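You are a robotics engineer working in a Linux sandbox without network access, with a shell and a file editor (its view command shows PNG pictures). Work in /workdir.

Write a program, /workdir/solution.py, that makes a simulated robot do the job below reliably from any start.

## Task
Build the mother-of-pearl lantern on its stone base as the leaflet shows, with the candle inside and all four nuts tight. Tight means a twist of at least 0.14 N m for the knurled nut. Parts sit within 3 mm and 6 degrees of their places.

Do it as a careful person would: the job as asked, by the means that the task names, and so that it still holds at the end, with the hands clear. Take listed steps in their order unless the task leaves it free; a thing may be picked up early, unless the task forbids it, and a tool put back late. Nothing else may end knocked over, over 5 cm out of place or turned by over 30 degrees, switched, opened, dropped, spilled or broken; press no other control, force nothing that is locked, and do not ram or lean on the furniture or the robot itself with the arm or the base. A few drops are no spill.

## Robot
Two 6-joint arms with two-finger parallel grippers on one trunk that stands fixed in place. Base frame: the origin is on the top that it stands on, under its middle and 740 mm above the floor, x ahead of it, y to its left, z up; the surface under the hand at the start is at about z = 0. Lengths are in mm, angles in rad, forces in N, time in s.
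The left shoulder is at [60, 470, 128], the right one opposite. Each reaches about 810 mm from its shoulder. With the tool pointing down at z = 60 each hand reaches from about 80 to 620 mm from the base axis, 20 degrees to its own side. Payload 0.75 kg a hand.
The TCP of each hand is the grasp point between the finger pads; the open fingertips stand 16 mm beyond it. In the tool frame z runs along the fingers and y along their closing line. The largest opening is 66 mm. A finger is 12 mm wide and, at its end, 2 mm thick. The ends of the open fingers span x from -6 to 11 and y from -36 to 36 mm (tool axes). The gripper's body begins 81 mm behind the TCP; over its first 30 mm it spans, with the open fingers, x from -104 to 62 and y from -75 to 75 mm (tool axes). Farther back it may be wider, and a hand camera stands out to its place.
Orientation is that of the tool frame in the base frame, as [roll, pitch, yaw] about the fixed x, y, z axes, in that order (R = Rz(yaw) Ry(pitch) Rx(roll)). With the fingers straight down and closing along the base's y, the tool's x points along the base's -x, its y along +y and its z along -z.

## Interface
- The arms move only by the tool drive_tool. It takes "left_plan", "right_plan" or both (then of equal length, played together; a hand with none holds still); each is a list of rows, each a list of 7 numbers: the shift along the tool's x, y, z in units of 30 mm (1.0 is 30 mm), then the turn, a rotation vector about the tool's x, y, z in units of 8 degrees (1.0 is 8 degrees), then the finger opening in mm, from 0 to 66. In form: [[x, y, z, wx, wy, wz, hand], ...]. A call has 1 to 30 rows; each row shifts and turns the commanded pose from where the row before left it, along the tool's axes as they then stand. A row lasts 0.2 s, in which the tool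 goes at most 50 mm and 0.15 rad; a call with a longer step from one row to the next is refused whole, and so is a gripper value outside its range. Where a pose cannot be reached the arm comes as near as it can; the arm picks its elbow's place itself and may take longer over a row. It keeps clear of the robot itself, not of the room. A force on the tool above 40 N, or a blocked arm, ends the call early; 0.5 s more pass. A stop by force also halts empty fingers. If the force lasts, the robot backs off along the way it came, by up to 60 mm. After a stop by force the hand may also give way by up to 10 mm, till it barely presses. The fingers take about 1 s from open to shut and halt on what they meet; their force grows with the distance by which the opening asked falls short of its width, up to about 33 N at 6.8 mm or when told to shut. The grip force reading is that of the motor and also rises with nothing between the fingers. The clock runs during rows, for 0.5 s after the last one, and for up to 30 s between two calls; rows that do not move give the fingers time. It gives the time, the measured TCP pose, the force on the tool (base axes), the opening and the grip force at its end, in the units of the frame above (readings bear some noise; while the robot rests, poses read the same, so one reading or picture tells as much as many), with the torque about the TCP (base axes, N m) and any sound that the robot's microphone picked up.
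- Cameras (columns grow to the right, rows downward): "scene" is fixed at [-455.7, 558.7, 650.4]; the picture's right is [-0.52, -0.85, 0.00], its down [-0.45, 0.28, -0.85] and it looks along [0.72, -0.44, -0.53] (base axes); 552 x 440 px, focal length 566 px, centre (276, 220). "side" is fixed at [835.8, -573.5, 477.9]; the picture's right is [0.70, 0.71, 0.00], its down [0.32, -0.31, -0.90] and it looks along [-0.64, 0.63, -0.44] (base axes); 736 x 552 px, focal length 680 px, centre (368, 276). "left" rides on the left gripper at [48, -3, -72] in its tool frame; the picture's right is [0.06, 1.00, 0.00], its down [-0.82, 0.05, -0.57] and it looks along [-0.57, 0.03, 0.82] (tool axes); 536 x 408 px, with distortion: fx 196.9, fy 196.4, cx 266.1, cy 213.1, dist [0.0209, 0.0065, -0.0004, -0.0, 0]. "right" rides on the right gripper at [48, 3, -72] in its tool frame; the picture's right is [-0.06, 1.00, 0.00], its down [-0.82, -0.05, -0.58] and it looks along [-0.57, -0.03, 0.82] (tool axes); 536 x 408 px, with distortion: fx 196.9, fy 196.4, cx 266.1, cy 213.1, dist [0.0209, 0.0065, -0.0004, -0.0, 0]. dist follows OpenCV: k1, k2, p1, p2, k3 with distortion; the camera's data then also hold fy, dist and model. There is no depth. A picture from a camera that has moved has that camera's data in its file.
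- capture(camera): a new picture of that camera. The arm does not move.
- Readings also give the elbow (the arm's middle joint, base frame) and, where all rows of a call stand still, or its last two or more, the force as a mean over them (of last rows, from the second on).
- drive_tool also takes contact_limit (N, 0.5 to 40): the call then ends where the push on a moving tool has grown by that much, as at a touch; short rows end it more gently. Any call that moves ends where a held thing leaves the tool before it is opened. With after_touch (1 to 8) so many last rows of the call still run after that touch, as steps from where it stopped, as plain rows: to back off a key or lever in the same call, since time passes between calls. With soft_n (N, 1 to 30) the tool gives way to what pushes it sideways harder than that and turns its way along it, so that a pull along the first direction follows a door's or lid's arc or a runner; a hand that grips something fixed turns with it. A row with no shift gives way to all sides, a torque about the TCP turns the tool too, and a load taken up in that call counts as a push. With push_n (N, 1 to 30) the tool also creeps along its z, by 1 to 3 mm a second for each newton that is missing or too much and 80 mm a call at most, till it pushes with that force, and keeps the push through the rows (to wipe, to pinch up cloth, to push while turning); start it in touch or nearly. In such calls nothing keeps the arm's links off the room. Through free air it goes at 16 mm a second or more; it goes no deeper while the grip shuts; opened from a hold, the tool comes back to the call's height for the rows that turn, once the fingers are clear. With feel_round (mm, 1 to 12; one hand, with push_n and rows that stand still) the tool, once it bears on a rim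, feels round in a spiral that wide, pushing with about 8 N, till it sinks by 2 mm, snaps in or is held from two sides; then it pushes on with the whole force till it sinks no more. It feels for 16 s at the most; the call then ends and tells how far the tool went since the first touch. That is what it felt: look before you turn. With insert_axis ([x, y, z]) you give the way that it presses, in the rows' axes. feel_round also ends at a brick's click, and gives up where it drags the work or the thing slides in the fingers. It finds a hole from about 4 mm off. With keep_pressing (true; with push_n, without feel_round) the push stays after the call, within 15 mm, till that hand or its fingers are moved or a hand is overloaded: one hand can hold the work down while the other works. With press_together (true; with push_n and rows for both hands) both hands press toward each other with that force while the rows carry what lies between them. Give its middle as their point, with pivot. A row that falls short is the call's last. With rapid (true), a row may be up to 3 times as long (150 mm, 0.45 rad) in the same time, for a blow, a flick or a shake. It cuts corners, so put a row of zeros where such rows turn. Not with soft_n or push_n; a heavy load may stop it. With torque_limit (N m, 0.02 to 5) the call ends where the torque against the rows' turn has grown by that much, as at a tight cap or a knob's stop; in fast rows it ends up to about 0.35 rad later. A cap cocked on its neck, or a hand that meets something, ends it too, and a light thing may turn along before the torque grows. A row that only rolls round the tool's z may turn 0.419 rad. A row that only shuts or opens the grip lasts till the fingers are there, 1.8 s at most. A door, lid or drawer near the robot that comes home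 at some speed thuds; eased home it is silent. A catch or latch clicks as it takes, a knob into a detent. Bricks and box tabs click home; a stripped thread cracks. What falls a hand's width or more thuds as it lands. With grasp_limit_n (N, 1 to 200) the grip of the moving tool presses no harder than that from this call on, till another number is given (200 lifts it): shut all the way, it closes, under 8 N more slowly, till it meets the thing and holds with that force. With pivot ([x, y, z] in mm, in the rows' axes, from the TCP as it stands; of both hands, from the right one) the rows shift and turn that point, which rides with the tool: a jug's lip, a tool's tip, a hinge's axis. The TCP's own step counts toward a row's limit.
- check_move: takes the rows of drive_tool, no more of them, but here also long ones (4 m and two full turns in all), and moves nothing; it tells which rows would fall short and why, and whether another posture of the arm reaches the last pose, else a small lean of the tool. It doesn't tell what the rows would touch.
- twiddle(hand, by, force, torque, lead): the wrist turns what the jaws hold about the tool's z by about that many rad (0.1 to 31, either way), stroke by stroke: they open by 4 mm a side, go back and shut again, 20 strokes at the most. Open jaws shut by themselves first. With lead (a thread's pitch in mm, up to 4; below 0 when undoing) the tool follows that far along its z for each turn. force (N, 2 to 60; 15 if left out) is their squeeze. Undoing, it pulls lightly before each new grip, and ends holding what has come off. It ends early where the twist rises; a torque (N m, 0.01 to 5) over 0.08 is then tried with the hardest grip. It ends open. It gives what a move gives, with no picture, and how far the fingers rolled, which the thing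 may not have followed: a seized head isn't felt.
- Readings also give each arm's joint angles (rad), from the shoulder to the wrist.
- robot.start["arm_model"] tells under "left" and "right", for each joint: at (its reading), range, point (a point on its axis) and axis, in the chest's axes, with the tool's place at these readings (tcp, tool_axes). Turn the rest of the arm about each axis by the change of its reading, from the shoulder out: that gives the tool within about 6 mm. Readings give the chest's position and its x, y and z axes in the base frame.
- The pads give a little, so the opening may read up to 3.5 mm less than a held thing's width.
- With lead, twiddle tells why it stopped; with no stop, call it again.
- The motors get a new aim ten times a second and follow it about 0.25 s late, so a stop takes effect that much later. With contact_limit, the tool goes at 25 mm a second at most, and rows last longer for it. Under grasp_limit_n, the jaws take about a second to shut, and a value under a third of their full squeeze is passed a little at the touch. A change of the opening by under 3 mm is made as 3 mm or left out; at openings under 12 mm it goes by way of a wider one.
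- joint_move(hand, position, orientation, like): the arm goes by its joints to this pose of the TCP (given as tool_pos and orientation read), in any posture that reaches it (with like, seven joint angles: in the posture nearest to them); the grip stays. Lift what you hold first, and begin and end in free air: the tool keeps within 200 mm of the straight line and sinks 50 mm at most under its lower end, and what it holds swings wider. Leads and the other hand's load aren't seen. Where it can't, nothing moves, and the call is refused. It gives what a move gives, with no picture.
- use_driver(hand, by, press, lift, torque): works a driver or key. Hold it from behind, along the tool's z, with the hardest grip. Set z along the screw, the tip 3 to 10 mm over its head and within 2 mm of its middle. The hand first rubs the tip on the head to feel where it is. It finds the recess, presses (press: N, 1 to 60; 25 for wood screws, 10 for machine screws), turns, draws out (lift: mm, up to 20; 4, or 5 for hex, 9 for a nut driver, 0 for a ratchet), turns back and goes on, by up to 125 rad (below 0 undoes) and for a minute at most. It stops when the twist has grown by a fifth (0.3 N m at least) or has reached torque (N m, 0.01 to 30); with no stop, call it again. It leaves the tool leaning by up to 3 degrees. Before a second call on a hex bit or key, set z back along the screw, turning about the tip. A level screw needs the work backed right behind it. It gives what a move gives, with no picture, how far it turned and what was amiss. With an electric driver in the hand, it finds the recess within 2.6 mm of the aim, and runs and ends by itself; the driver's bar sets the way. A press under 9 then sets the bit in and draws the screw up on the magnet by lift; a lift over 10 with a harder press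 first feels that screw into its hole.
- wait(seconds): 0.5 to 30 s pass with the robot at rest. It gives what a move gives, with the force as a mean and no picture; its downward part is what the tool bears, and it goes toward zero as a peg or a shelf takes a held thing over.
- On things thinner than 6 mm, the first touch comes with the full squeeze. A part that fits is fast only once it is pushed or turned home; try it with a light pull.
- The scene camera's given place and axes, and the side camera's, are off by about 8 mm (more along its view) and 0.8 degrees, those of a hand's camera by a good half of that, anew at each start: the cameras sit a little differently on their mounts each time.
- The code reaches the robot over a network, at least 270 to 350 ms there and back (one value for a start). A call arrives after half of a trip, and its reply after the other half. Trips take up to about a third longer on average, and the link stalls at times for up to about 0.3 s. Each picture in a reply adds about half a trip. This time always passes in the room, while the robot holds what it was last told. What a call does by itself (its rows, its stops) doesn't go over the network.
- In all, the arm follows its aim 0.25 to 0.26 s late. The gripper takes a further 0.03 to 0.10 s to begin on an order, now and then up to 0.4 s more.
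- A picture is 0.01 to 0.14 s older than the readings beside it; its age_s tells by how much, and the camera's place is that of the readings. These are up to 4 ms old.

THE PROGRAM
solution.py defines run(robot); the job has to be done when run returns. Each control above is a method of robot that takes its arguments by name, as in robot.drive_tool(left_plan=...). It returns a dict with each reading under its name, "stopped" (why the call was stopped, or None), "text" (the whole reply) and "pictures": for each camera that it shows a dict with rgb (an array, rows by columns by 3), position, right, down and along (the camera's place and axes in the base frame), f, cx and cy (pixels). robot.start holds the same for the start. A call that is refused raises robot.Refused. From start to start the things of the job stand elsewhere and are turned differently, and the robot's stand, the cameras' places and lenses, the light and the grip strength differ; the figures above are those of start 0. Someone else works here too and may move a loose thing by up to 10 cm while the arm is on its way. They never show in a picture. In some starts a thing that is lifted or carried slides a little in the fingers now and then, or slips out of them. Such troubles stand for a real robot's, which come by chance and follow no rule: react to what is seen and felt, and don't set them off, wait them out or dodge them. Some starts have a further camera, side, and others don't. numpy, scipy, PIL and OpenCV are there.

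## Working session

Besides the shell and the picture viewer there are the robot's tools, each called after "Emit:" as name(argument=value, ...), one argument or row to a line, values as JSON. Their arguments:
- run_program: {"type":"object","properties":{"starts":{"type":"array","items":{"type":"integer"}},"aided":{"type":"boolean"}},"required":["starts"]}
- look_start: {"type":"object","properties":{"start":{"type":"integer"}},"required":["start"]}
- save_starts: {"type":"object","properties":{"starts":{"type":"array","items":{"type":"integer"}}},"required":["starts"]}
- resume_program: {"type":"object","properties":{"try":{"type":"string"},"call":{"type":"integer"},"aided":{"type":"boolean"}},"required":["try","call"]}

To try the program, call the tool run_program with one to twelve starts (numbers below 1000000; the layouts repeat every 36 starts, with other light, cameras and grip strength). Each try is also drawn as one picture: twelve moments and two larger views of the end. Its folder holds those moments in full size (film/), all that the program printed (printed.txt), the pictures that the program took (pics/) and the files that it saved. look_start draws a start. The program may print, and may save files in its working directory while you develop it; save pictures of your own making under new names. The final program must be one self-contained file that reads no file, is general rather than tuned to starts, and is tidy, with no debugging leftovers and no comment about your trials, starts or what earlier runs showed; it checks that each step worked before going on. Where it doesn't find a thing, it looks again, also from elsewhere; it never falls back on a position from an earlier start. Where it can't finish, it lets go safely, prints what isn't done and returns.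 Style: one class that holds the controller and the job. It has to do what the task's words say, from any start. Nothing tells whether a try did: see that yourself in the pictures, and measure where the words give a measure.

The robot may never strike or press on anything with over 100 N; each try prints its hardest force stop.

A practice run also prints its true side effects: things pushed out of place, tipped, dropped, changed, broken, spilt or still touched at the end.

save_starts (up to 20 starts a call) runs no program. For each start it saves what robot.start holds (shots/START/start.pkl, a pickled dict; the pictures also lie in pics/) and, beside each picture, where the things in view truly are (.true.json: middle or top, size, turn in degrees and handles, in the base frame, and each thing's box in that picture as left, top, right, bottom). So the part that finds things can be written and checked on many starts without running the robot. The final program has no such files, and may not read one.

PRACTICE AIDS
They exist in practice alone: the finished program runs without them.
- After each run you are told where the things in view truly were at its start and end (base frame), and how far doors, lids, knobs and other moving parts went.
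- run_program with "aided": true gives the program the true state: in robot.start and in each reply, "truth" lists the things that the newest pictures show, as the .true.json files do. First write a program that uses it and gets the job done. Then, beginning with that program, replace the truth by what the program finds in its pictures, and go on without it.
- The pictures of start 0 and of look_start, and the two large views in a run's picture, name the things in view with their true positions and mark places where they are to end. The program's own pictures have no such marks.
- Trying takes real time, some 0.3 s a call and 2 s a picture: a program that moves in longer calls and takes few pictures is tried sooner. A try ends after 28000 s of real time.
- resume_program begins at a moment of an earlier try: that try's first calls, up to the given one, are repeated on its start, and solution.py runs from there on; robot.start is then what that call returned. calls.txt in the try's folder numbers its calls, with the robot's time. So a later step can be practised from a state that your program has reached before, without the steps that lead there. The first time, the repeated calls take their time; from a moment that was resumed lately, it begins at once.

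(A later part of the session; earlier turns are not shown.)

Emit:
run_program(
  starts=[316,317,318,319,320,321,322,323,324,325,326,327],
)

```text
start 316: the program ran to its end; ended at 2334 s after 1145 calls; force stops 1, the hardest at 40 N; side effects: none; picture: runs/042_start316/film.png
truly, at the start (base frame, mm): candle cup middle [74.0, 233.0, 10.0], turned 86.0 degrees; pillar candle middle [145.0, 150.0, 20.0], turned -116.0 degrees; corner post middle [219.0, 288.0, 64.0], turned -86.0 degrees; corner post middle [223.0, 235.0, 64.0], turned -86.0 degrees; corner post middle [227.0, 181.0, 64.0], turned -86.0 degrees; corner post middle [231.0, 127.0, 64.0], turned -86.0 degrees; carved panel middle [339.0, 208.0, 25.0], turned 3.0 degrees; carved panel middle [342.0, 162.0, 25.0], turned 3.0 degrees; carved panel middle [344.0, 116.0, 25.0], turned 3.0 degrees; carved panel middle [347.0, 70.0, 25.0], turned 3.0 degrees; shell pane middle [362.0, -218.0, 34.0], turned -14.0 degrees; shell pane middle [351.0, -262.0, 34.0], turned -14.0 degrees; shell pane middle [339.0, -307.0, 34.0], turned -14.0 degrees; shell pane middle [328.0, -351.0, 34.0], turned -14.0 degrees; top frame middle [373.0, -505.0, 19.0], turned -64.0 degrees; copper cowl middle [434.0, 417.0, 26.0], turned -95.0 degrees
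truly, at the end (base frame, mm): candle cup middle [282.0, -58.0, 40.0], turned 80.0 degrees; pillar candle middle [283.0, -58.0, 54.0], turned 89.0 degrees; corner post middle [235.0, -98.0, 83.0], turned -94.0 degrees; corner post middle [323.0, -106.0, 83.0], turned 174.0 degrees; corner post middle [330.0, -17.0, 83.0], turned -95.0 degrees; corner post middle [243.0, -10.0, 83.0], turned -95.0 degrees; carved panel middle [286.0, -14.0, 56.0], turned 175.0 degrees; carved panel middle [239.0, -55.0, 56.0], turned 85.0 degrees; carved panel middle [326.0, -62.0, 56.0], turned 86.0 degrees; carved panel middle [279.0, -102.0, 56.0], turned -5.0 degrees; shell pane middle [287.0, -14.0, 105.0], turned -5.0 degrees; shell pane middle [280.0, -102.0, 105.0], turned -4.0 degrees; shell pane middle [327.0, -61.0, 105.0], turned 85.0 degrees; shell pane middle [238.0, -54.0, 105.0], turned 85.0 degrees; top frame middle [283.0, -58.0, 140.0], turned -5.0 degrees; copper cowl middle [283.0, -58.0, 162.0], turned -130.0 degrees
Setback: the pane has slid in the fingers.
The lantern is built and its nuts are tight.

start 317: the program ran to its end; ended at 2456 s after 1181 calls; force stops 1, the hardest at 40 N; side effects: none; picture: runs/042_start317/film.png
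truly, at the start (base frame, mm): candle cup middle [203.0, 461.0, 10.0], turned 65.0 degrees; pillar candle middle [131.0, 230.0, 20.0], turned 68.0 degrees; corner post middle [269.0, 359.0, 64.0], turned -92.0 degrees; corner post middle [267.0, 305.0, 64.0], turned -92.0 degrees; corner post middle [266.0, 251.0, 64.0], turned -92.0 degrees; corner post middle [264.0, 197.0, 64.0], turned -92.0 degrees; carved panel middle [387.0, 281.0, 25.0], turned 4.0 degrees; carved panel middle [391.0, 235.0, 25.0], turned 4.0 degrees; carved panel middle [394.0, 190.0, 25.0], turned 4.0 degrees; carved panel middle [398.0, 144.0, 25.0], turned 4.0 degrees; shell pane middle [408.0, -155.0, 34.0], turned -7.0 degrees; shell pane middle [402.0, -200.0, 34.0], turned -7.0 degrees; shell pane middle [397.0, -246.0, 34.0], turned -7.0 degrees; shell pane middle [391.0, -292.0, 34.0], turned -7.0 degrees; top frame middle [319.0, -415.0, 19.0], turned -71.0 degrees; copper cowl middle [520.0, 396.0, 26.0], turned 12.0 degrees
truly, at the end (base frame, mm): candle cup middle [317.0, 2.0, 40.0], turned -7.0 degrees; pillar candle middle [316.0, 3.0, 54.0], turned 53.0 degrees; corner post middle [273.0, 47.0, 83.0], turned -91.0 degrees; corner post middle [273.0, -42.0, 83.0], turned -179.0 degrees; corner post middle [360.0, -43.0, 83.0], turned 89.0 degrees; corner post middle [362.0, 45.0, 83.0], turned 0.0 degrees; carved panel middle [318.0, 46.0, 56.0], turned -1.0 degrees; carved panel middle [273.0, 3.0, 56.0], turned -91.0 degrees; carved panel middle [361.0, 1.0, 56.0], turned -91.0 degrees; carved panel middle [317.0, -42.0, 56.0], turned 179.0 degrees; shell pane middle [317.0, 46.0, 105.0], turned -1.0 degrees; shell pane middle [362.0, 1.0, 105.0], turned 89.0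 degrees; shell pane middle [317.0, -42.0, 105.0], turned -1.0 degrees; shell pane middle [272.0, 3.0, 105.0], turned 89.0 degrees; top frame middle [317.0, 1.0, 140.0], turned -1.0 degrees; copper cowl middle [317.0, 1.0, 162.0], turned -34.0 degrees
Setback: the nut is not where it was.
The lantern is built and its nuts are tight.

start 318: the program ran to its end; ended at 2462 s after 1257 calls; force stops 0; side effects: none; picture: runs/042_start318/film.png
truly, at the start (base frame, mm): candle cup middle [504.0, 355.0, 10.0], turned -73.0 degrees; pillar candle middle [170.0, 37.0, 20.0], turned -100.0 degrees; corner post middle [247.0, 220.0, 64.0], turned -81.0 degrees; corner post middle [256.0, 167.0, 64.0], turned -81.0 degrees; corner post middle [265.0, 113.0, 64.0], turned -81.0 degrees; corner post middle [273.0, 60.0, 64.0], turned -81.0 degrees; carved panel middle [451.0, 223.0, 25.0], turned -2.0 degrees; carved panel middle [449.0, 177.0, 25.0], turned -2.0 degrees; carved panel middle [447.0, 132.0, 25.0], turned -2.0 degrees; carved panel middle [445.0, 86.0, 25.0], turned -2.0 degrees; shell pane middle [383.0, -229.0, 34.0], turned 9.0 degrees; shell pane middle [391.0, -274.0, 34.0], turned 9.0 degrees; shell pane middle [398.0, -320.0, 34.0], turned 9.0 degrees; shell pane middle [406.0, -365.0, 34.0], turned 9.0 degrees; top frame middle [303.0, -504.0, 19.0], turned -75.0 degrees; copper cowl middle [271.0, 437.0, 26.0], turned -52.0 degrees
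truly, at the end (base frame, mm): candle cup middle [329.0, -106.0, 40.0], turned -143.0 degrees; pillar candle middle [329.0, -107.0, 54.0], turned -84.0 degrees; corner post middle [286.0, -149.0, 83.0], turned -179.0 degrees; corner post middle [285.0, -61.0, 83.0], turned -88.0 degrees; corner post middle [373.0, -60.0, 83.0], turned -179.0 degrees; corner post middle [373.0, -148.0, 83.0], turned 180.0 degrees; carved panel middle [373.0, -105.0, 56.0], turned -90.0 degrees; carved panel middle [330.0, -149.0, 56.0], turned -179.0 degrees; carved panel middle [329.0, -61.0, 56.0], turned -179.0 degrees; carved panel middle [285.0, -106.0, 56.0], turned -90.0 degrees; shell pane middle [329.0, -60.0, 105.0], turned 1.0 degrees; shell pane middle [329.0, -149.0, 105.0], turned 1.0 degrees; shell pane middle [373.0, -103.0, 105.0], turned 90.0 degrees; shell pane middle [286.0, -105.0, 105.0], turned 91.0 degrees; top frame middle [329.0, -106.0, 140.0], turned 1.0 degrees; copper cowl middle [329.0, -105.0, 162.0], turned -142.0 degrees
The lantern is built and its nuts are tight.

start 319: the program ran to its end; ended at 2477 s after 1280 calls; force stops 0; side effects: none; picture: runs/042_start319/film.png
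truly, at the start (base frame, mm): candle cup middle [221.0, 371.0, 10.0], turned 142.0 degrees; pillar candle middle [551.0, 226.0, 20.0], turned -12.0 degrees; corner post middle [205.0, 232.0, 64.0], turned -92.0 degrees; corner post middle [203.0, 178.0, 64.0], turned -92.0 degrees; corner post middle [201.0, 125.0, 64.0], turned -92.0 degrees; corner post middle [199.0, 71.0, 64.0], turned -92.0 degrees; carved panel middle [311.0, 267.0, 25.0], turned -6.0 degrees; carved panel middle [306.0, 221.0, 25.0], turned -6.0 degrees; carved panel middle [301.0, 175.0, 25.0], turned -6.0 degrees; carved panel middle [295.0, 130.0, 25.0], turned -6.0 degrees; shell pane middle [315.0, -171.0, 34.0], turned -2.0 degrees; shell pane middle [314.0, -217.0, 34.0], turned -2.0 degrees; shell pane middle [312.0, -263.0, 34.0], turned -2.0 degrees; shell pane middle [311.0, -309.0, 34.0], turned -2.0 degrees; top frame middle [356.0, -424.0, 19.0], turned -92.0 degrees; copper cowl middle [508.0, 377.0, 26.0], turned -156.0 degrees
truly, at the end (base frame, mm): candle cup middle [281.0, -56.0, 40.0], turned 78.0 degrees; pillar candle middle [280.0, -57.0, 54.0], turned -165.0 degrees; corner post middle [234.0, -99.0, 83.0], turned -94.0 degrees; corner post middle [327.0, -15.0, 83.0], turned -93.0 degrees; corner post middle [239.0, -10.0, 83.0], turned -94.0 degrees; corner post middle [322.0, -103.0, 83.0], turned 177.0 degrees; carved panel middle [284.0, -12.0, 56.0], turned 177.0 degrees; carved panel middle [324.0, -59.0, 56.0], turned 87.0 degrees; carved panel middle [237.0, -54.0, 56.0], turned 87.0 degrees; carved panel middle [278.0, -101.0, 56.0], turned -3.0 degrees; shell pane middle [284.0, -12.0, 105.0], turned 177.0 degrees; shell pane middle [278.0, -101.0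, 105.0], turned -3.0 degrees; shell pane middle [325.0, -59.0, 105.0], turned 87.0 degrees; shell pane middle [236.0, -55.0, 105.0], turned 87.0 degrees; top frame middle [281.0, -56.0, 140.0], turned -3.0 degrees; copper cowl middle [282.0, -57.0, 162.0], turned 156.0 degrees
Setback: the panel has slid in the fingers.
The lantern is built and its nuts are tight.

start 320: the program ran to its end; ended at 2344 s after 1140 calls; force stops 0; side effects: none; picture: runs/042_start320/film.png
truly, at the start (base frame, mm): candle cup middle [603.0, 268.0, 10.0], turned 113.0 degrees; pillar candle middle [153.0, 236.0, 20.0], turned 91.0 degrees; corner post middle [287.0, 334.0, 64.0], turned -104.0 degrees; corner post middle [274.0, 282.0, 64.0], turned -104.0 degrees; corner post middle [261.0, 230.0, 64.0], turned -104.0 degrees; corner post middle [248.0, 177.0, 64.0], turned -104.0 degrees; carved panel middle [392.0, 274.0, 25.0], turned -4.0 degrees; carved panel middle [388.0, 228.0, 25.0], turned -4.0 degrees; carved panel middle [385.0, 182.0, 25.0], turned -4.0 degrees; carved panel middle [381.0, 136.0, 25.0], turned -4.0 degrees; shell pane middle [395.0, -166.0, 34.0], turned -26.0 degrees; shell pane middle [374.0, -207.0, 34.0], turned -26.0 degrees; shell pane middle [354.0, -249.0, 34.0], turned -26.0 degrees; shell pane middle [334.0, -290.0, 34.0], turned -26.0 degrees; top frame middle [415.0, -444.0, 19.0], turned -97.0 degrees; copper cowl middle [249.0, 473.0, 26.0], turned -56.0 degrees
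truly, at the end (base frame, mm): candle cup middle [328.0, 2.0, 40.0], turned -97.0 degrees; pillar candle middle [328.0, 3.0, 54.0], turned 76.0 degrees; corner post middle [283.0, 46.0, 83.0], turned -88.0 degrees; corner post middle [284.0, -42.0, 83.0], turned -179.0 degrees; corner post middle [371.0, 47.0, 83.0], turned -89.0 degrees; corner post middle [372.0, -41.0, 83.0], turned -90.0 degrees; carved panel middle [328.0, 46.0, 56.0], turned 1.0 degrees; carved panel middle [283.0, 2.0, 56.0], turned -89.0 degrees; carved panel middle [371.0, 3.0, 56.0], turned -89.0 degrees; carved panel middle [329.0, -42.0, 56.0], turned -178.0 degrees; shell pane middle [372.0, 3.0, 105.0], turned 91.0 degrees; shell pane middle [327.0, 46.0, 105.0], turned 1.0 degrees; shell pane middle [328.0, -41.0, 105.0], turned 1.0 degrees; shell pane middle [283.0, 2.0, 105.0], turned 91.0 degrees; top frame middle [328.0, 2.0, 140.0], turned 0.0 degrees; copper cowl middle [328.0, 2.0, 162.0], turned -55.0 degrees
The lantern is built and its nuts are tight.

start 321: the program ran to its end; ended at 2347 s after 1174 calls; force stops 1, the hardest at 40 N; side effects: none; picture: runs/042_start321/film.png
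truly, at the start (base frame, mm): candle cup middle [134.0, 355.0, 10.0], turned -97.0 degrees; pillar candle middle [147.0, 25.0, 20.0], turned -95.0 degrees; corner post middle [246.0, 254.0, 64.0], turned -89.0 degrees; corner post middle [246.0, 200.0, 64.0], turned -89.0 degrees; corner post middle [247.0, 146.0, 64.0], turned -89.0 degrees; corner post middle [248.0, 92.0, 64.0], turned -89.0 degrees; carved panel middle [389.0, 198.0, 25.0], turned -8.0 degrees; carved panel middle [383.0, 153.0, 25.0], turned -8.0 degrees; carved panel middle [377.0, 107.0, 25.0], turned -8.0 degrees; carved panel middle [371.0, 61.0, 25.0], turned -8.0 degrees; shell pane middle [396.0, -270.0, 34.0], turned -6.0 degrees; shell pane middle [391.0, -316.0, 34.0], turned -6.0 degrees; shell pane middle [386.0, -361.0, 34.0], turned -6.0 degrees; shell pane middle [380.0, -407.0, 34.0], turned -6.0 degrees; top frame middle [284.0, -546.0, 19.0], turned -115.0 degrees; copper cowl middle [441.0, 347.0, 26.0], turned 43.0 degrees
truly, at the end (base frame, mm): candle cup middle [328.0, -106.0, 40.0], turned -84.0 degrees; pillar candle middle [327.0, -106.0, 54.0], turned -81.0 degrees; corner post middle [371.0, -62.0, 83.0], turned 180.0 degrees; corner post middle [283.0, -150.0, 83.0], turned 179.0 degrees; corner post middle [283.0, -61.0, 83.0], turned -90.0 degrees; corner post middle [371.0, -150.0, 83.0], turned -180.0 degrees; carved panel middle [328.0, -150.0, 56.0], turned 180.0 degrees; carved panel middle [371.0, -105.0, 56.0], turned -90.0 degrees; carved panel middle [328.0, -61.0, 56.0], turned 0.0 degrees; carved panel middle [283.0, -105.0, 56.0], turned -90.0 degrees; shell pane middle [327.0, -62.0, 105.0], turned 0.0 degrees; shell pane middle [327.0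, -149.0, 105.0], turned 0.0 degrees; shell pane middle [371.0, -106.0, 105.0], turned 90.0 degrees; shell pane middle [284.0, -105.0, 105.0], turned 90.0 degrees; top frame middle [326.0, -106.0, 140.0], turned 0.0 degrees; copper cowl middle [326.0, -107.0, 162.0], turned -33.0 degrees
The lantern is built and its nuts are tight.

start 322: the program ran to its end; ended at 2500 s after 1250 calls; force stops 0; side effects: none; picture: runs/042_start322/film.png
truly, at the start (base frame, mm): candle cup middle [298.0, 160.0, 10.0], turned 172.0 degrees; pillar candle middle [544.0, 232.0, 20.0], turned 22.0 degrees; corner post middle [141.0, 156.0, 64.0], turned -75.0 degrees; corner post middle [155.0, 104.0, 64.0], turned -75.0 degrees; corner post middle [169.0, 52.0, 64.0], turned -75.0 degrees; corner post middle [182.0, -1.0, 64.0], turned -75.0 degrees; carved panel middle [413.0, 166.0, 25.0], turned 5.0 degrees; carved panel middle [417.0, 120.0, 25.0], turned 5.0 degrees; carved panel middle [422.0, 74.0, 25.0], turned 5.0 degrees; carved panel middle [426.0, 29.0, 25.0], turned 5.0 degrees; shell pane middle [432.0, -262.0, 34.0], turned -6.0 degrees; shell pane middle [427.0, -308.0, 34.0], turned -6.0 degrees; shell pane middle [423.0, -354.0, 34.0], turned -6.0 degrees; shell pane middle [418.0, -400.0, 34.0], turned -6.0 degrees; top frame middle [377.0, -566.0, 19.0], turned -99.0 degrees; copper cowl middle [174.0, 319.0, 26.0], turned -135.0 degrees
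truly, at the end (base frame, mm): candle cup middle [328.0, -110.0, 40.0], turned -161.0 degrees; corner post middle [375.0, -68.0, 83.0], turned 175.0 degrees; corner post middle [369.0, -156.0, 83.0], turned 176.0 degrees; corner post middle [281.0, -150.0, 83.0], turned 176.0 degrees; corner post middle [288.0, -62.0, 83.0], turned 176.0 degrees; carved panel middle [372.0, -113.0, 56.0], turned -93.0 degrees; carved panel middle [331.0, -65.0, 56.0], turned -4.0 degrees; carved panel middle [284.0, -106.0, 56.0], turned -94.0 degrees; carved panel middle [326.0, -153.0, 56.0], turned 176.0 degrees; shell pane middle [331.0, -65.0, 105.0], turned -4.0 degrees; shell pane middle [325.0, -153.0, 105.0], turned -4.0 degrees; shell pane middle [372.0, -112.0, 105.0], turned 87.0 degrees; shell pane middle [285.0, -105.0, 105.0], turned 85.0 degrees; top frame middle [329.0, -110.0, 140.0], turned -4.0 degrees; copper cowl middle [329.0, -110.0, 162.0], turned 159.0 degrees; knurled nut middle [375.0, -69.0, 155.0], turned 156.0 degrees
Setback: the panel has slid in the fingers.
Setback: the cowl slipped out of the fingers.
The right arm did not take a new command: stopped (right hand): the held thing left the tool; the commanded pose is now the measured one
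Setback: the cowl slipped out of the fingers.
The lantern is built and its nuts are tight.

start 323: the program ran to its end; ended at 932 s after 324 calls; force stops 0; side effects: lantern cup is still touched; picture: runs/042_start323/film.png
truly, at the start (base frame, mm): candle cup middle [213.0, 31.0, 10.0], turned -177.0 degrees; pillar candle middle [480.0, 247.0, 20.0], turned 105.0 degrees; corner post middle [278.0, 321.0, 64.0], turned -87.0 degrees; corner post middle [281.0, 267.0, 64.0], turned -87.0 degrees; corner post middle [284.0, 213.0, 64.0], turned -87.0 degrees; corner post middle [287.0, 159.0, 64.0], turned -87.0 degrees; carved panel middle [396.0, 293.0, 25.0], turned -1.0 degrees; carved panel middle [395.0, 247.0, 25.0], turned -1.0 degrees; carved panel middle [394.0, 201.0, 25.0], turned -1.0 degrees; carved panel middle [393.0, 155.0, 25.0], turned -1.0 degrees; shell pane middle [367.0, -215.0, 34.0], turned 10.0 degrees; shell pane middle [375.0, -260.0, 34.0], turned 10.0 degrees; shell pane middle [382.0, -306.0, 34.0], turned 10.0 degrees; shell pane middle [390.0, -351.0, 34.0], turned 10.0 degrees; top frame middle [325.0, -478.0, 19.0], turned -105.0 degrees; copper cowl middle [70.0, 133.0, 26.0], turned 176.0 degrees
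truly, at the end (base frame, mm): candle cup middle [332.0, -58.0, 53.0], turned 166.0 degrees; pillar candle middle [480.0, 247.0, 20.0], turned 105.0 degrees; corner post middle [278.0, 321.0, 64.0], turned -87.0 degrees; corner post middle [281.0, 267.0, 64.0], turned -87.0 degrees; corner post middle [284.0, 213.0, 64.0], turned -87.0 degrees; corner post middle [287.0, 159.0, 64.0], turned -87.0 degrees; carved panel middle [396.0, 293.0, 25.0], turned -1.0 degrees; carved panel middle [395.0, 247.0, 25.0], turned -1.0 degrees; carved panel middle [394.0, 201.0, 25.0], turned -1.0 degrees; carved panel middle [393.0, 155.0, 25.0], turned -1.0 degrees; shell pane middle [367.0, -215.0, 34.0], turned 10.0 degrees; shell pane middle [375.0, -260.0, 34.0], turned 10.0 degrees; shell pane middle [382.0, -306.0, 34.0], turned 10.0 degrees; shell pane middle [390.0, -351.0, 34.0], turned 10.0 degrees; top frame middle [325.0, -478.0, 19.0], turned -105.0 degrees; copper cowl middle [70.0, 133.0, 26.0], turned 176.0 degrees
t out: the right hand has no free way.
A view is left out: the right hand has no free way.
A view is left out: the right hand has no free way.
A view is left out: the right hand has no free way.
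Setback: the base is not to be seen.
A view is left out: the right hand has no free way.
A view is left out: the right hand has no free way.
A view is left out: the right hand has no free way.
A view is left out: the right hand has no free way.
A view is left out: the right hand has no free way.
A view is left out: the right hand has no free way.
A view is left out: the right hand has no free way.
A view is left out: the right hand has no free way.
A view is left out: the right hand has no free way.
A view is left out: the right hand has no free way.
A view is left out: the right hand has no free way.
A view is left out: the right hand has no free way.
A view is left out: the right hand has no free way.
A view is left out: the right hand has no free way.
A view is left out: the right hand has no free way.
A view is left out: the right hand has no free way.
A view is left out: the right hand has no free way.
A view is left out: the right hand has no free way.
A view is left out: the right hand has no free way.
Setback: the base is not to be seen.
A view is left out: the right hand has no free way.
A view is left out: the right hand has no free way.
A view is left out: the right hand has no free way.
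A view is left out: the right hand has no free way.
A view is left out: the right hand has no free way.
A view is left out: the right hand has no free way.
A view is left out: the right hand has no free way.
A view is left out: the right hand has no free way.
A view is left out: the right hand has no free way.
A view is left out: the right hand has no free way.
A view is left out: the right hand has no free way.
A view is left out: the right hand has no free way.
A view is left out: the right hand has no free way.
A view is left out: the right hand has no free way.
A view is left out: the right hand has no free way.
A view is left out: the right hand has no free way.
A view is left out: the right hand has no free way.
A view is left out: the right hand has no free way.
A view is left out: the right hand has no free way.
Setback: the base is not to be seen.
Setback: the right hand has no free way.
Setback: the right hand has no free way.
Not in place: cup, candle, post, post, post, post, panel, panel, panel, panel, pane, pane, pane, pane, frame, nut, nut, nut, nut, cowl.

start 324: the program ran to its end; ended at 2449 s after 1328 calls; force stops 0; side effects: none; picture: runs/042_start324/film.png
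truly, at the start (base frame, mm): candle cup middle [158.0, 177.0, 10.0], turned -43.0 degrees; pillar candle middle [370.0, 475.0, 20.0], turned -20.0 degrees; corner post middle [293.0, 359.0, 64.0], turned -91.0 degrees; corner post middle [292.0, 305.0, 64.0], turned -91.0 degrees; corner post middle [290.0, 251.0, 64.0], turned -91.0 degrees; corner post middle [289.0, 197.0, 64.0], turned -91.0 degrees; carved panel middle [380.0, 304.0, 25.0], turned 0.0 degrees; carved panel middle [380.0, 258.0, 25.0], turned 0.0 degrees; carved panel middle [380.0, 212.0, 25.0], turned 0.0 degrees; carved panel middle [380.0, 166.0, 25.0], turned 0.0 degrees; shell pane middle [379.0, -128.0, 34.0], turned -4.0 degrees; shell pane middle [376.0, -174.0, 34.0], turned -4.0 degrees; shell pane middle [373.0, -220.0, 34.0], turned -4.0 degrees; shell pane middle [370.0, -266.0, 34.0], turned -4.0 degrees; top frame middle [232.0, -315.0, 19.0], turned -79.0 degrees; copper cowl middle [118.0, 323.0, 26.0], turned 162.0 degrees
truly, at the end (base frame, mm): candle cup middle [331.0, 0.0, 40.0], turned -58.0 degrees; pillar candle middle [331.0, 0.0, 54.0], turned -114.0 degrees; corner post middle [286.0, 44.0, 83.0], turned -88.0 degrees; corner post middle [286.0, -44.0, 83.0], turned -178.0 degrees; corner post middle [374.0, -45.0, 83.0], turned 180.0 degrees; corner post middle [374.0, 44.0, 83.0], turned 0.0 degrees; carved panel middle [331.0, 44.0, 56.0], turned 0.0 degrees; carved panel middle [286.0, 0.0, 56.0], turned -90.0 degrees; carved panel middle [374.0, 0.0, 56.0], turned -90.0 degrees; carved panel middle [331.0, -44.0, 56.0], turned 180.0 degrees; shell pane middle [331.0, 44.0, 105.0], turned 180.0 degrees; shell pane middle [375.0, 1.0, 105.0], turned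 90.0 degrees; shell pane middle [330.0, -44.0, 105.0], turned -1.0 degrees; shell pane middle [286.0, 0.0, 105.0], turned 89.0 degrees; top frame middle [347.0, -1.0, 158.0], turned -1.0 degrees; copper cowl middle [118.0, 323.0, 26.0], turned 162.0 degrees
Setback: the frame slipped out of the fingers.
Setback: the frame is not to be seen.
Setback: the frame is not to be seen.
Setback: the frame is not to be seen.
Setback: the frame is not to be seen.
Setback: the frame is not to be seen.
Setback: the frame is not to be seen.
Setback: the frame is not to be seen.
Setback: the frame is not to be seen.
Setback: the frame is not to be seen.
Setback: the frame is not to be seen.
Setback: the frame is not to be seen.
Setback: the frame is not to be seen.
Not in place: frame, nut, nut, nut, nut, cowl.

start 325: the program ran to its end; ended at 2391 s after 1215 calls; force stops 0; side effects: none; picture: runs/042_start325/film.png
truly, at the start (base frame, mm): candle cup middle [185.0, 268.0, 10.0], turned -63.0 degrees; pillar candle middle [153.0, 101.0, 20.0], turned -179.0 degrees; corner post middle [282.0, 200.0, 64.0], turned -95.0 degrees; corner post middle [277.0, 147.0, 64.0], turned -95.0 degrees; corner post middle [273.0, 93.0, 64.0], turned -95.0 degrees; corner post middle [268.0, 39.0, 64.0], turned -95.0 degrees; carved panel middle [392.0, 196.0, 25.0], turned 3.0 degrees; carved panel middle [394.0, 150.0, 25.0], turned 3.0 degrees; carved panel middle [397.0, 104.0, 25.0], turned 3.0 degrees; carved panel middle [399.0, 58.0, 25.0], turned 3.0 degrees; shell pane middle [381.0, -228.0, 34.0], turned 7.0 degrees; shell pane middle [386.0, -274.0, 34.0], turned 7.0 degrees; shell pane middle [392.0, -320.0, 34.0], turned 7.0 degrees; shell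 pane middle [397.0, -365.0, 34.0], turned 7.0 degrees; top frame middle [419.0, -531.0, 19.0], turned -96.0 degrees; copper cowl middle [444.0, 361.0, 26.0], turned -27.0 degrees
truly, at the end (base frame, mm): candle cup middle [325.0, -110.0, 40.0], turned -94.0 degrees; pillar candle middle [324.0, -110.0, 54.0], turned -106.0 degrees; corner post middle [279.0, -152.0, 83.0], turned 177.0 degrees; corner post middle [283.0, -64.0, 83.0], turned -93.0 degrees; corner post middle [371.0, -68.0, 83.0], turned 177.0 degrees; corner post middle [367.0, -156.0, 83.0], turned 177.0 degrees; carved panel middle [324.0, -154.0, 56.0], turned 177.0 degrees; carved panel middle [369.0, -112.0, 56.0], turned 87.0 degrees; carved panel middle [328.0, -66.0, 56.0], turned -3.0 degrees; carved panel middle [281.0, -108.0, 56.0], turned 87.0 degrees; shell pane middle [328.0, -65.0, 105.0], turned -3.0 degrees; shell pane middle [323.0, -154.0, 105.0], turned -3.0 degrees; shell pane middle [369.0, -112.0, 105.0], turned 87.0 degrees; shell pane middle [281.0, -107.0, 105.0], turned 87.0 degrees; top frame middle [325.0, -109.0, 140.0], turned -3.0 degrees; copper cowl middle [324.0, -109.0, 162.0], turned -105.0 degrees
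Setback: the nut is not where it was.
Setback: the nut has slid in the fingers.
The lantern is built and its nuts are tight.

start 326: the program ran to its end; ended at 2445 s after 1267 calls; force stops 1, the hardest at 40 N; side effects: none; picture: runs/042_start326/film.png
truly, at the start (base frame, mm): candle cup middle [133.0, 236.0, 10.0], turned -132.0 degrees; pillar candle middle [393.0, 59.0, 20.0], turned -98.0 degrees; corner post middle [227.0, 242.0, 64.0], turned -89.0 degrees; corner post middle [228.0, 188.0, 64.0], turned -89.0 degrees; corner post middle [230.0, 134.0, 64.0], turned -89.0 degrees; corner post middle [231.0, 80.0, 64.0], turned -89.0 degrees; carved panel middle [323.0, 268.0, 25.0], turned 14.0 degrees; carved panel middle [334.0, 224.0, 25.0], turned 14.0 degrees; carved panel middle [345.0, 179.0, 25.0], turned 14.0 degrees; carved panel middle [356.0, 134.0, 25.0], turned 14.0 degrees; shell pane middle [296.0, -218.0, 34.0], turned 12.0 degrees; shell pane middle [306.0, -263.0, 34.0], turned 12.0 degrees; shell pane middle [315.0, -308.0, 34.0], turned 12.0 degrees; shell pane middle [324.0, -353.0, 34.0], turned 12.0 degrees; top frame middle [303.0, -510.0, 19.0], turned -66.0 degrees; copper cowl middle [370.0, 389.0, 26.0], turned -59.0 degrees
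truly, at the end (base frame, mm): candle cup middle [282.0, -60.0, 40.0], turned -138.0 degrees; pillar candle middle [282.0, -60.0, 54.0], turned -58.0 degrees; corner post middle [235.0, -100.0, 83.0], turned 176.0 degrees; corner post middle [329.0, -19.0, 83.0], turned -95.0 degrees; corner post middle [241.0, -12.0, 83.0], turned -95.0 degrees; corner post middle [322.0, -107.0, 83.0], turned 175.0 degrees; carved panel middle [286.0, -16.0, 56.0], turned -5.0 degrees; carved panel middle [238.0, -56.0, 56.0], turned 86.0 degrees; carved panel middle [279.0, -104.0, 56.0], turned 175.0 degrees; carved panel middle [326.0, -63.0, 56.0], turned 86.0 degrees; shell pane middle [285.0, -15.0, 105.0], turned -5.0 degrees; shell pane middle [278.0, -103.0, 105.0], turned -5.0 degrees; shell pane middle [326.0, -63.0, 105.0], turned 86.0 degrees; top frame middle [282.0, -60.0, 140.0], turned -5.0 degrees; copper cowl middle [282.0, -60.0, 162.0], turned -76.0 degrees; knurled nut middle [322.0, -107.0, 155.0], turned -29.0 degrees
Setback: the panel has slid in the fingers.
Setback: the frame slipped out of the fingers.
Setback: the nut slipped out of the fingers.
The lantern is built and its nuts are tight.

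start 327: the program ran to its end; ended at 2314 s after 1215 calls; force stops 0; side effects: none; picture: runs/042_start327/film.png
truly, at the start (base frame, mm): candle cup middle [48.0, 279.0, 10.0], turned 143.0 degrees; pillar candle middle [99.0, 151.0, 20.0], turned -115.0 degrees; corner post middle [256.0, 265.0, 64.0], turned -86.0 degrees; corner post middle [259.0, 211.0, 64.0], turned -86.0 degrees; corner post middle [263.0, 157.0, 64.0], turned -86.0 degrees; corner post middle [267.0, 103.0, 64.0], turned -86.0 degrees; carved panel middle [377.0, 165.0, 25.0], turned 4.0 degrees; carved panel middle [380.0, 119.0, 25.0], turned 4.0 degrees; carved panel middle [384.0, 73.0, 25.0], turned 4.0 degrees; carved panel middle [387.0, 27.0, 25.0], turned 4.0 degrees; shell pane middle [380.0, -276.0, 34.0], turned 6.0 degrees; shell pane middle [385.0, -322.0, 34.0], turned 6.0 degrees; shell pane middle [390.0, -367.0, 34.0], turned 6.0 degrees; shell pane middle [395.0, -413.0, 34.0], turned 6.0 degrees; top frame middle [337.0, -540.0, 19.0], turned -95.0 degrees; copper cowl middle [502.0, 362.0, 26.0], turned -140.0 degrees
truly, at the end (base frame, mm): candle cup middle [335.0, -106.0, 40.0], turned 150.0 degrees; pillar candle middle [335.0, -107.0, 54.0], turned -108.0 degrees; corner post middle [385.0, -69.0, 83.0], turned -99.0 degrees; corner post middle [371.0, -156.0, 83.0], turned 172.0 degrees; corner post middle [298.0, -56.0, 83.0], turned -99.0 degrees; corner post middle [284.0, -143.0, 83.0], turned 170.0 degrees; carved panel middle [378.0, -113.0, 56.0], turned -99.0 degrees; carved panel middle [328.0, -150.0, 56.0], turned 171.0 degrees; carved panel middle [291.0, -99.0, 56.0], turned -99.0 degrees; carved panel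 middle [342.0, -62.0, 56.0], turned -9.0 degrees; shell pane middle [342.0, -62.0, 105.0], turned -9.0 degrees; shell pane middle [327.0, -150.0, 105.0], turned -9.0 degrees; shell pane middle [377.0, -114.0, 105.0], turned 81.0 degrees; shell pane middle [291.0, -99.0, 105.0], turned 81.0 degrees; top frame middle [335.0, -106.0, 140.0], turned -9.0 degrees; copper cowl middle [334.0, -107.0, 162.0], turned 137.0 degrees
The lantern is built and its nuts are tight.
```

```bash
cd /workdir; ls runs | tail -14; uniq -c runs/042_start323/printed.txt | cut -c1-200 | head -30; head -c 9000 runs/042_start323/calls.txt | cut -c1-160 | sed -n 50,95p
```

```text
041_start314
041_start315
042_start316
042_start317
042_start318
042_start319
042_start320
042_start321
042_start322
042_start323
042_start324
042_start325
042_start326
042_start327
      1 Setback: the base is not where it was.
     19 A view is left out: the right hand has no free way.
      1 Setback: the base is not to be seen.
     19 A view is left out: the right hand has no free way.
      1 Setback: the base is not to be seen.
     19 A view is left out: the right hand has no free way.
      1 Setback: the base is not to be seen.
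     19 A view is left out: the right hand has no free way.
      1 Setback: the base is not to be seen.
     19 A view is left out: the right hand has no free way.
      1 Setback: the base is not to be seen.
     19 A view is left out: the right hand has no free way.
      1 Setback: the base is not to be seen.
     19 A view is left out: the right hand has no free way.
      1 Setback: the base is not to be seen.
     19 A view is left out: the right hand has no free way.
      1 Setback: the base is not to be seen.
     19 A view is left out: the right hand has no free way.
      1 Setback: the base is not to be seen.
     19 A view is left out: the right hand has no free way.
      1 Setback: the base is not to be seen.
     19 A view is left out: the right hand has no free way.
      1 Setback: the base is not to be seen.
     19 A view is left out: the right hand has no free way.
      1 Setback: the base is not to be seen.
      2 Setback: the right hand has no free way.
      1 Not in place: cup, candle, post, post, post, post, panel, panel, panel, panel, pane, pane, pane, pane, frame, nut, nut, nut, nut, cowl.
50 84.4 s drive_tool
51 84.7 s capture
52 86.0 s joint_move
53 88.7 s drive_tool
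54 89.1 s capture
55 101.8 s joint_move
56 103.6 s drive_tool
57 104.7 s joint_move
58 115.4 s drive_tool
59 118.9 s drive_tool
60 119.2 s capture
61 122.0 s drive_tool
62 122.4 s capture
63 124.2 s drive_tool
64 127.5 s drive_tool
65 127.8 s capture
66 131.0 s joint_move
67 133.5 s drive_tool
68 133.8 s capture
69 136.6 s drive_tool
70 137.0 s capture
71 139.1 s drive_tool
72 139.4 s capture
73 141.3 s drive_tool
74 144.4 s drive_tool
75 144.8 s capture
76 146.5 s joint_move
77 153.7 s drive_tool
78 156.9 s drive_tool
79 158.0 s joint_move
80 165.5 s drive_tool
81 168.0 s drive_tool
82 168.3 s capture
83 171.1 s drive_tool
84 171.4 s capture
85 173.0 s drive_tool
86 173.3 s capture
87 174.8 s drive_tool
88 175.2 s capture
89 177.1 s drive_tool
90 180.0 s drive_tool
91 180.4 s capture
92 181.8 s joint_move
93 190.1 s drive_tool
94 190.5 s capture
95 192.0 s joint_move
```

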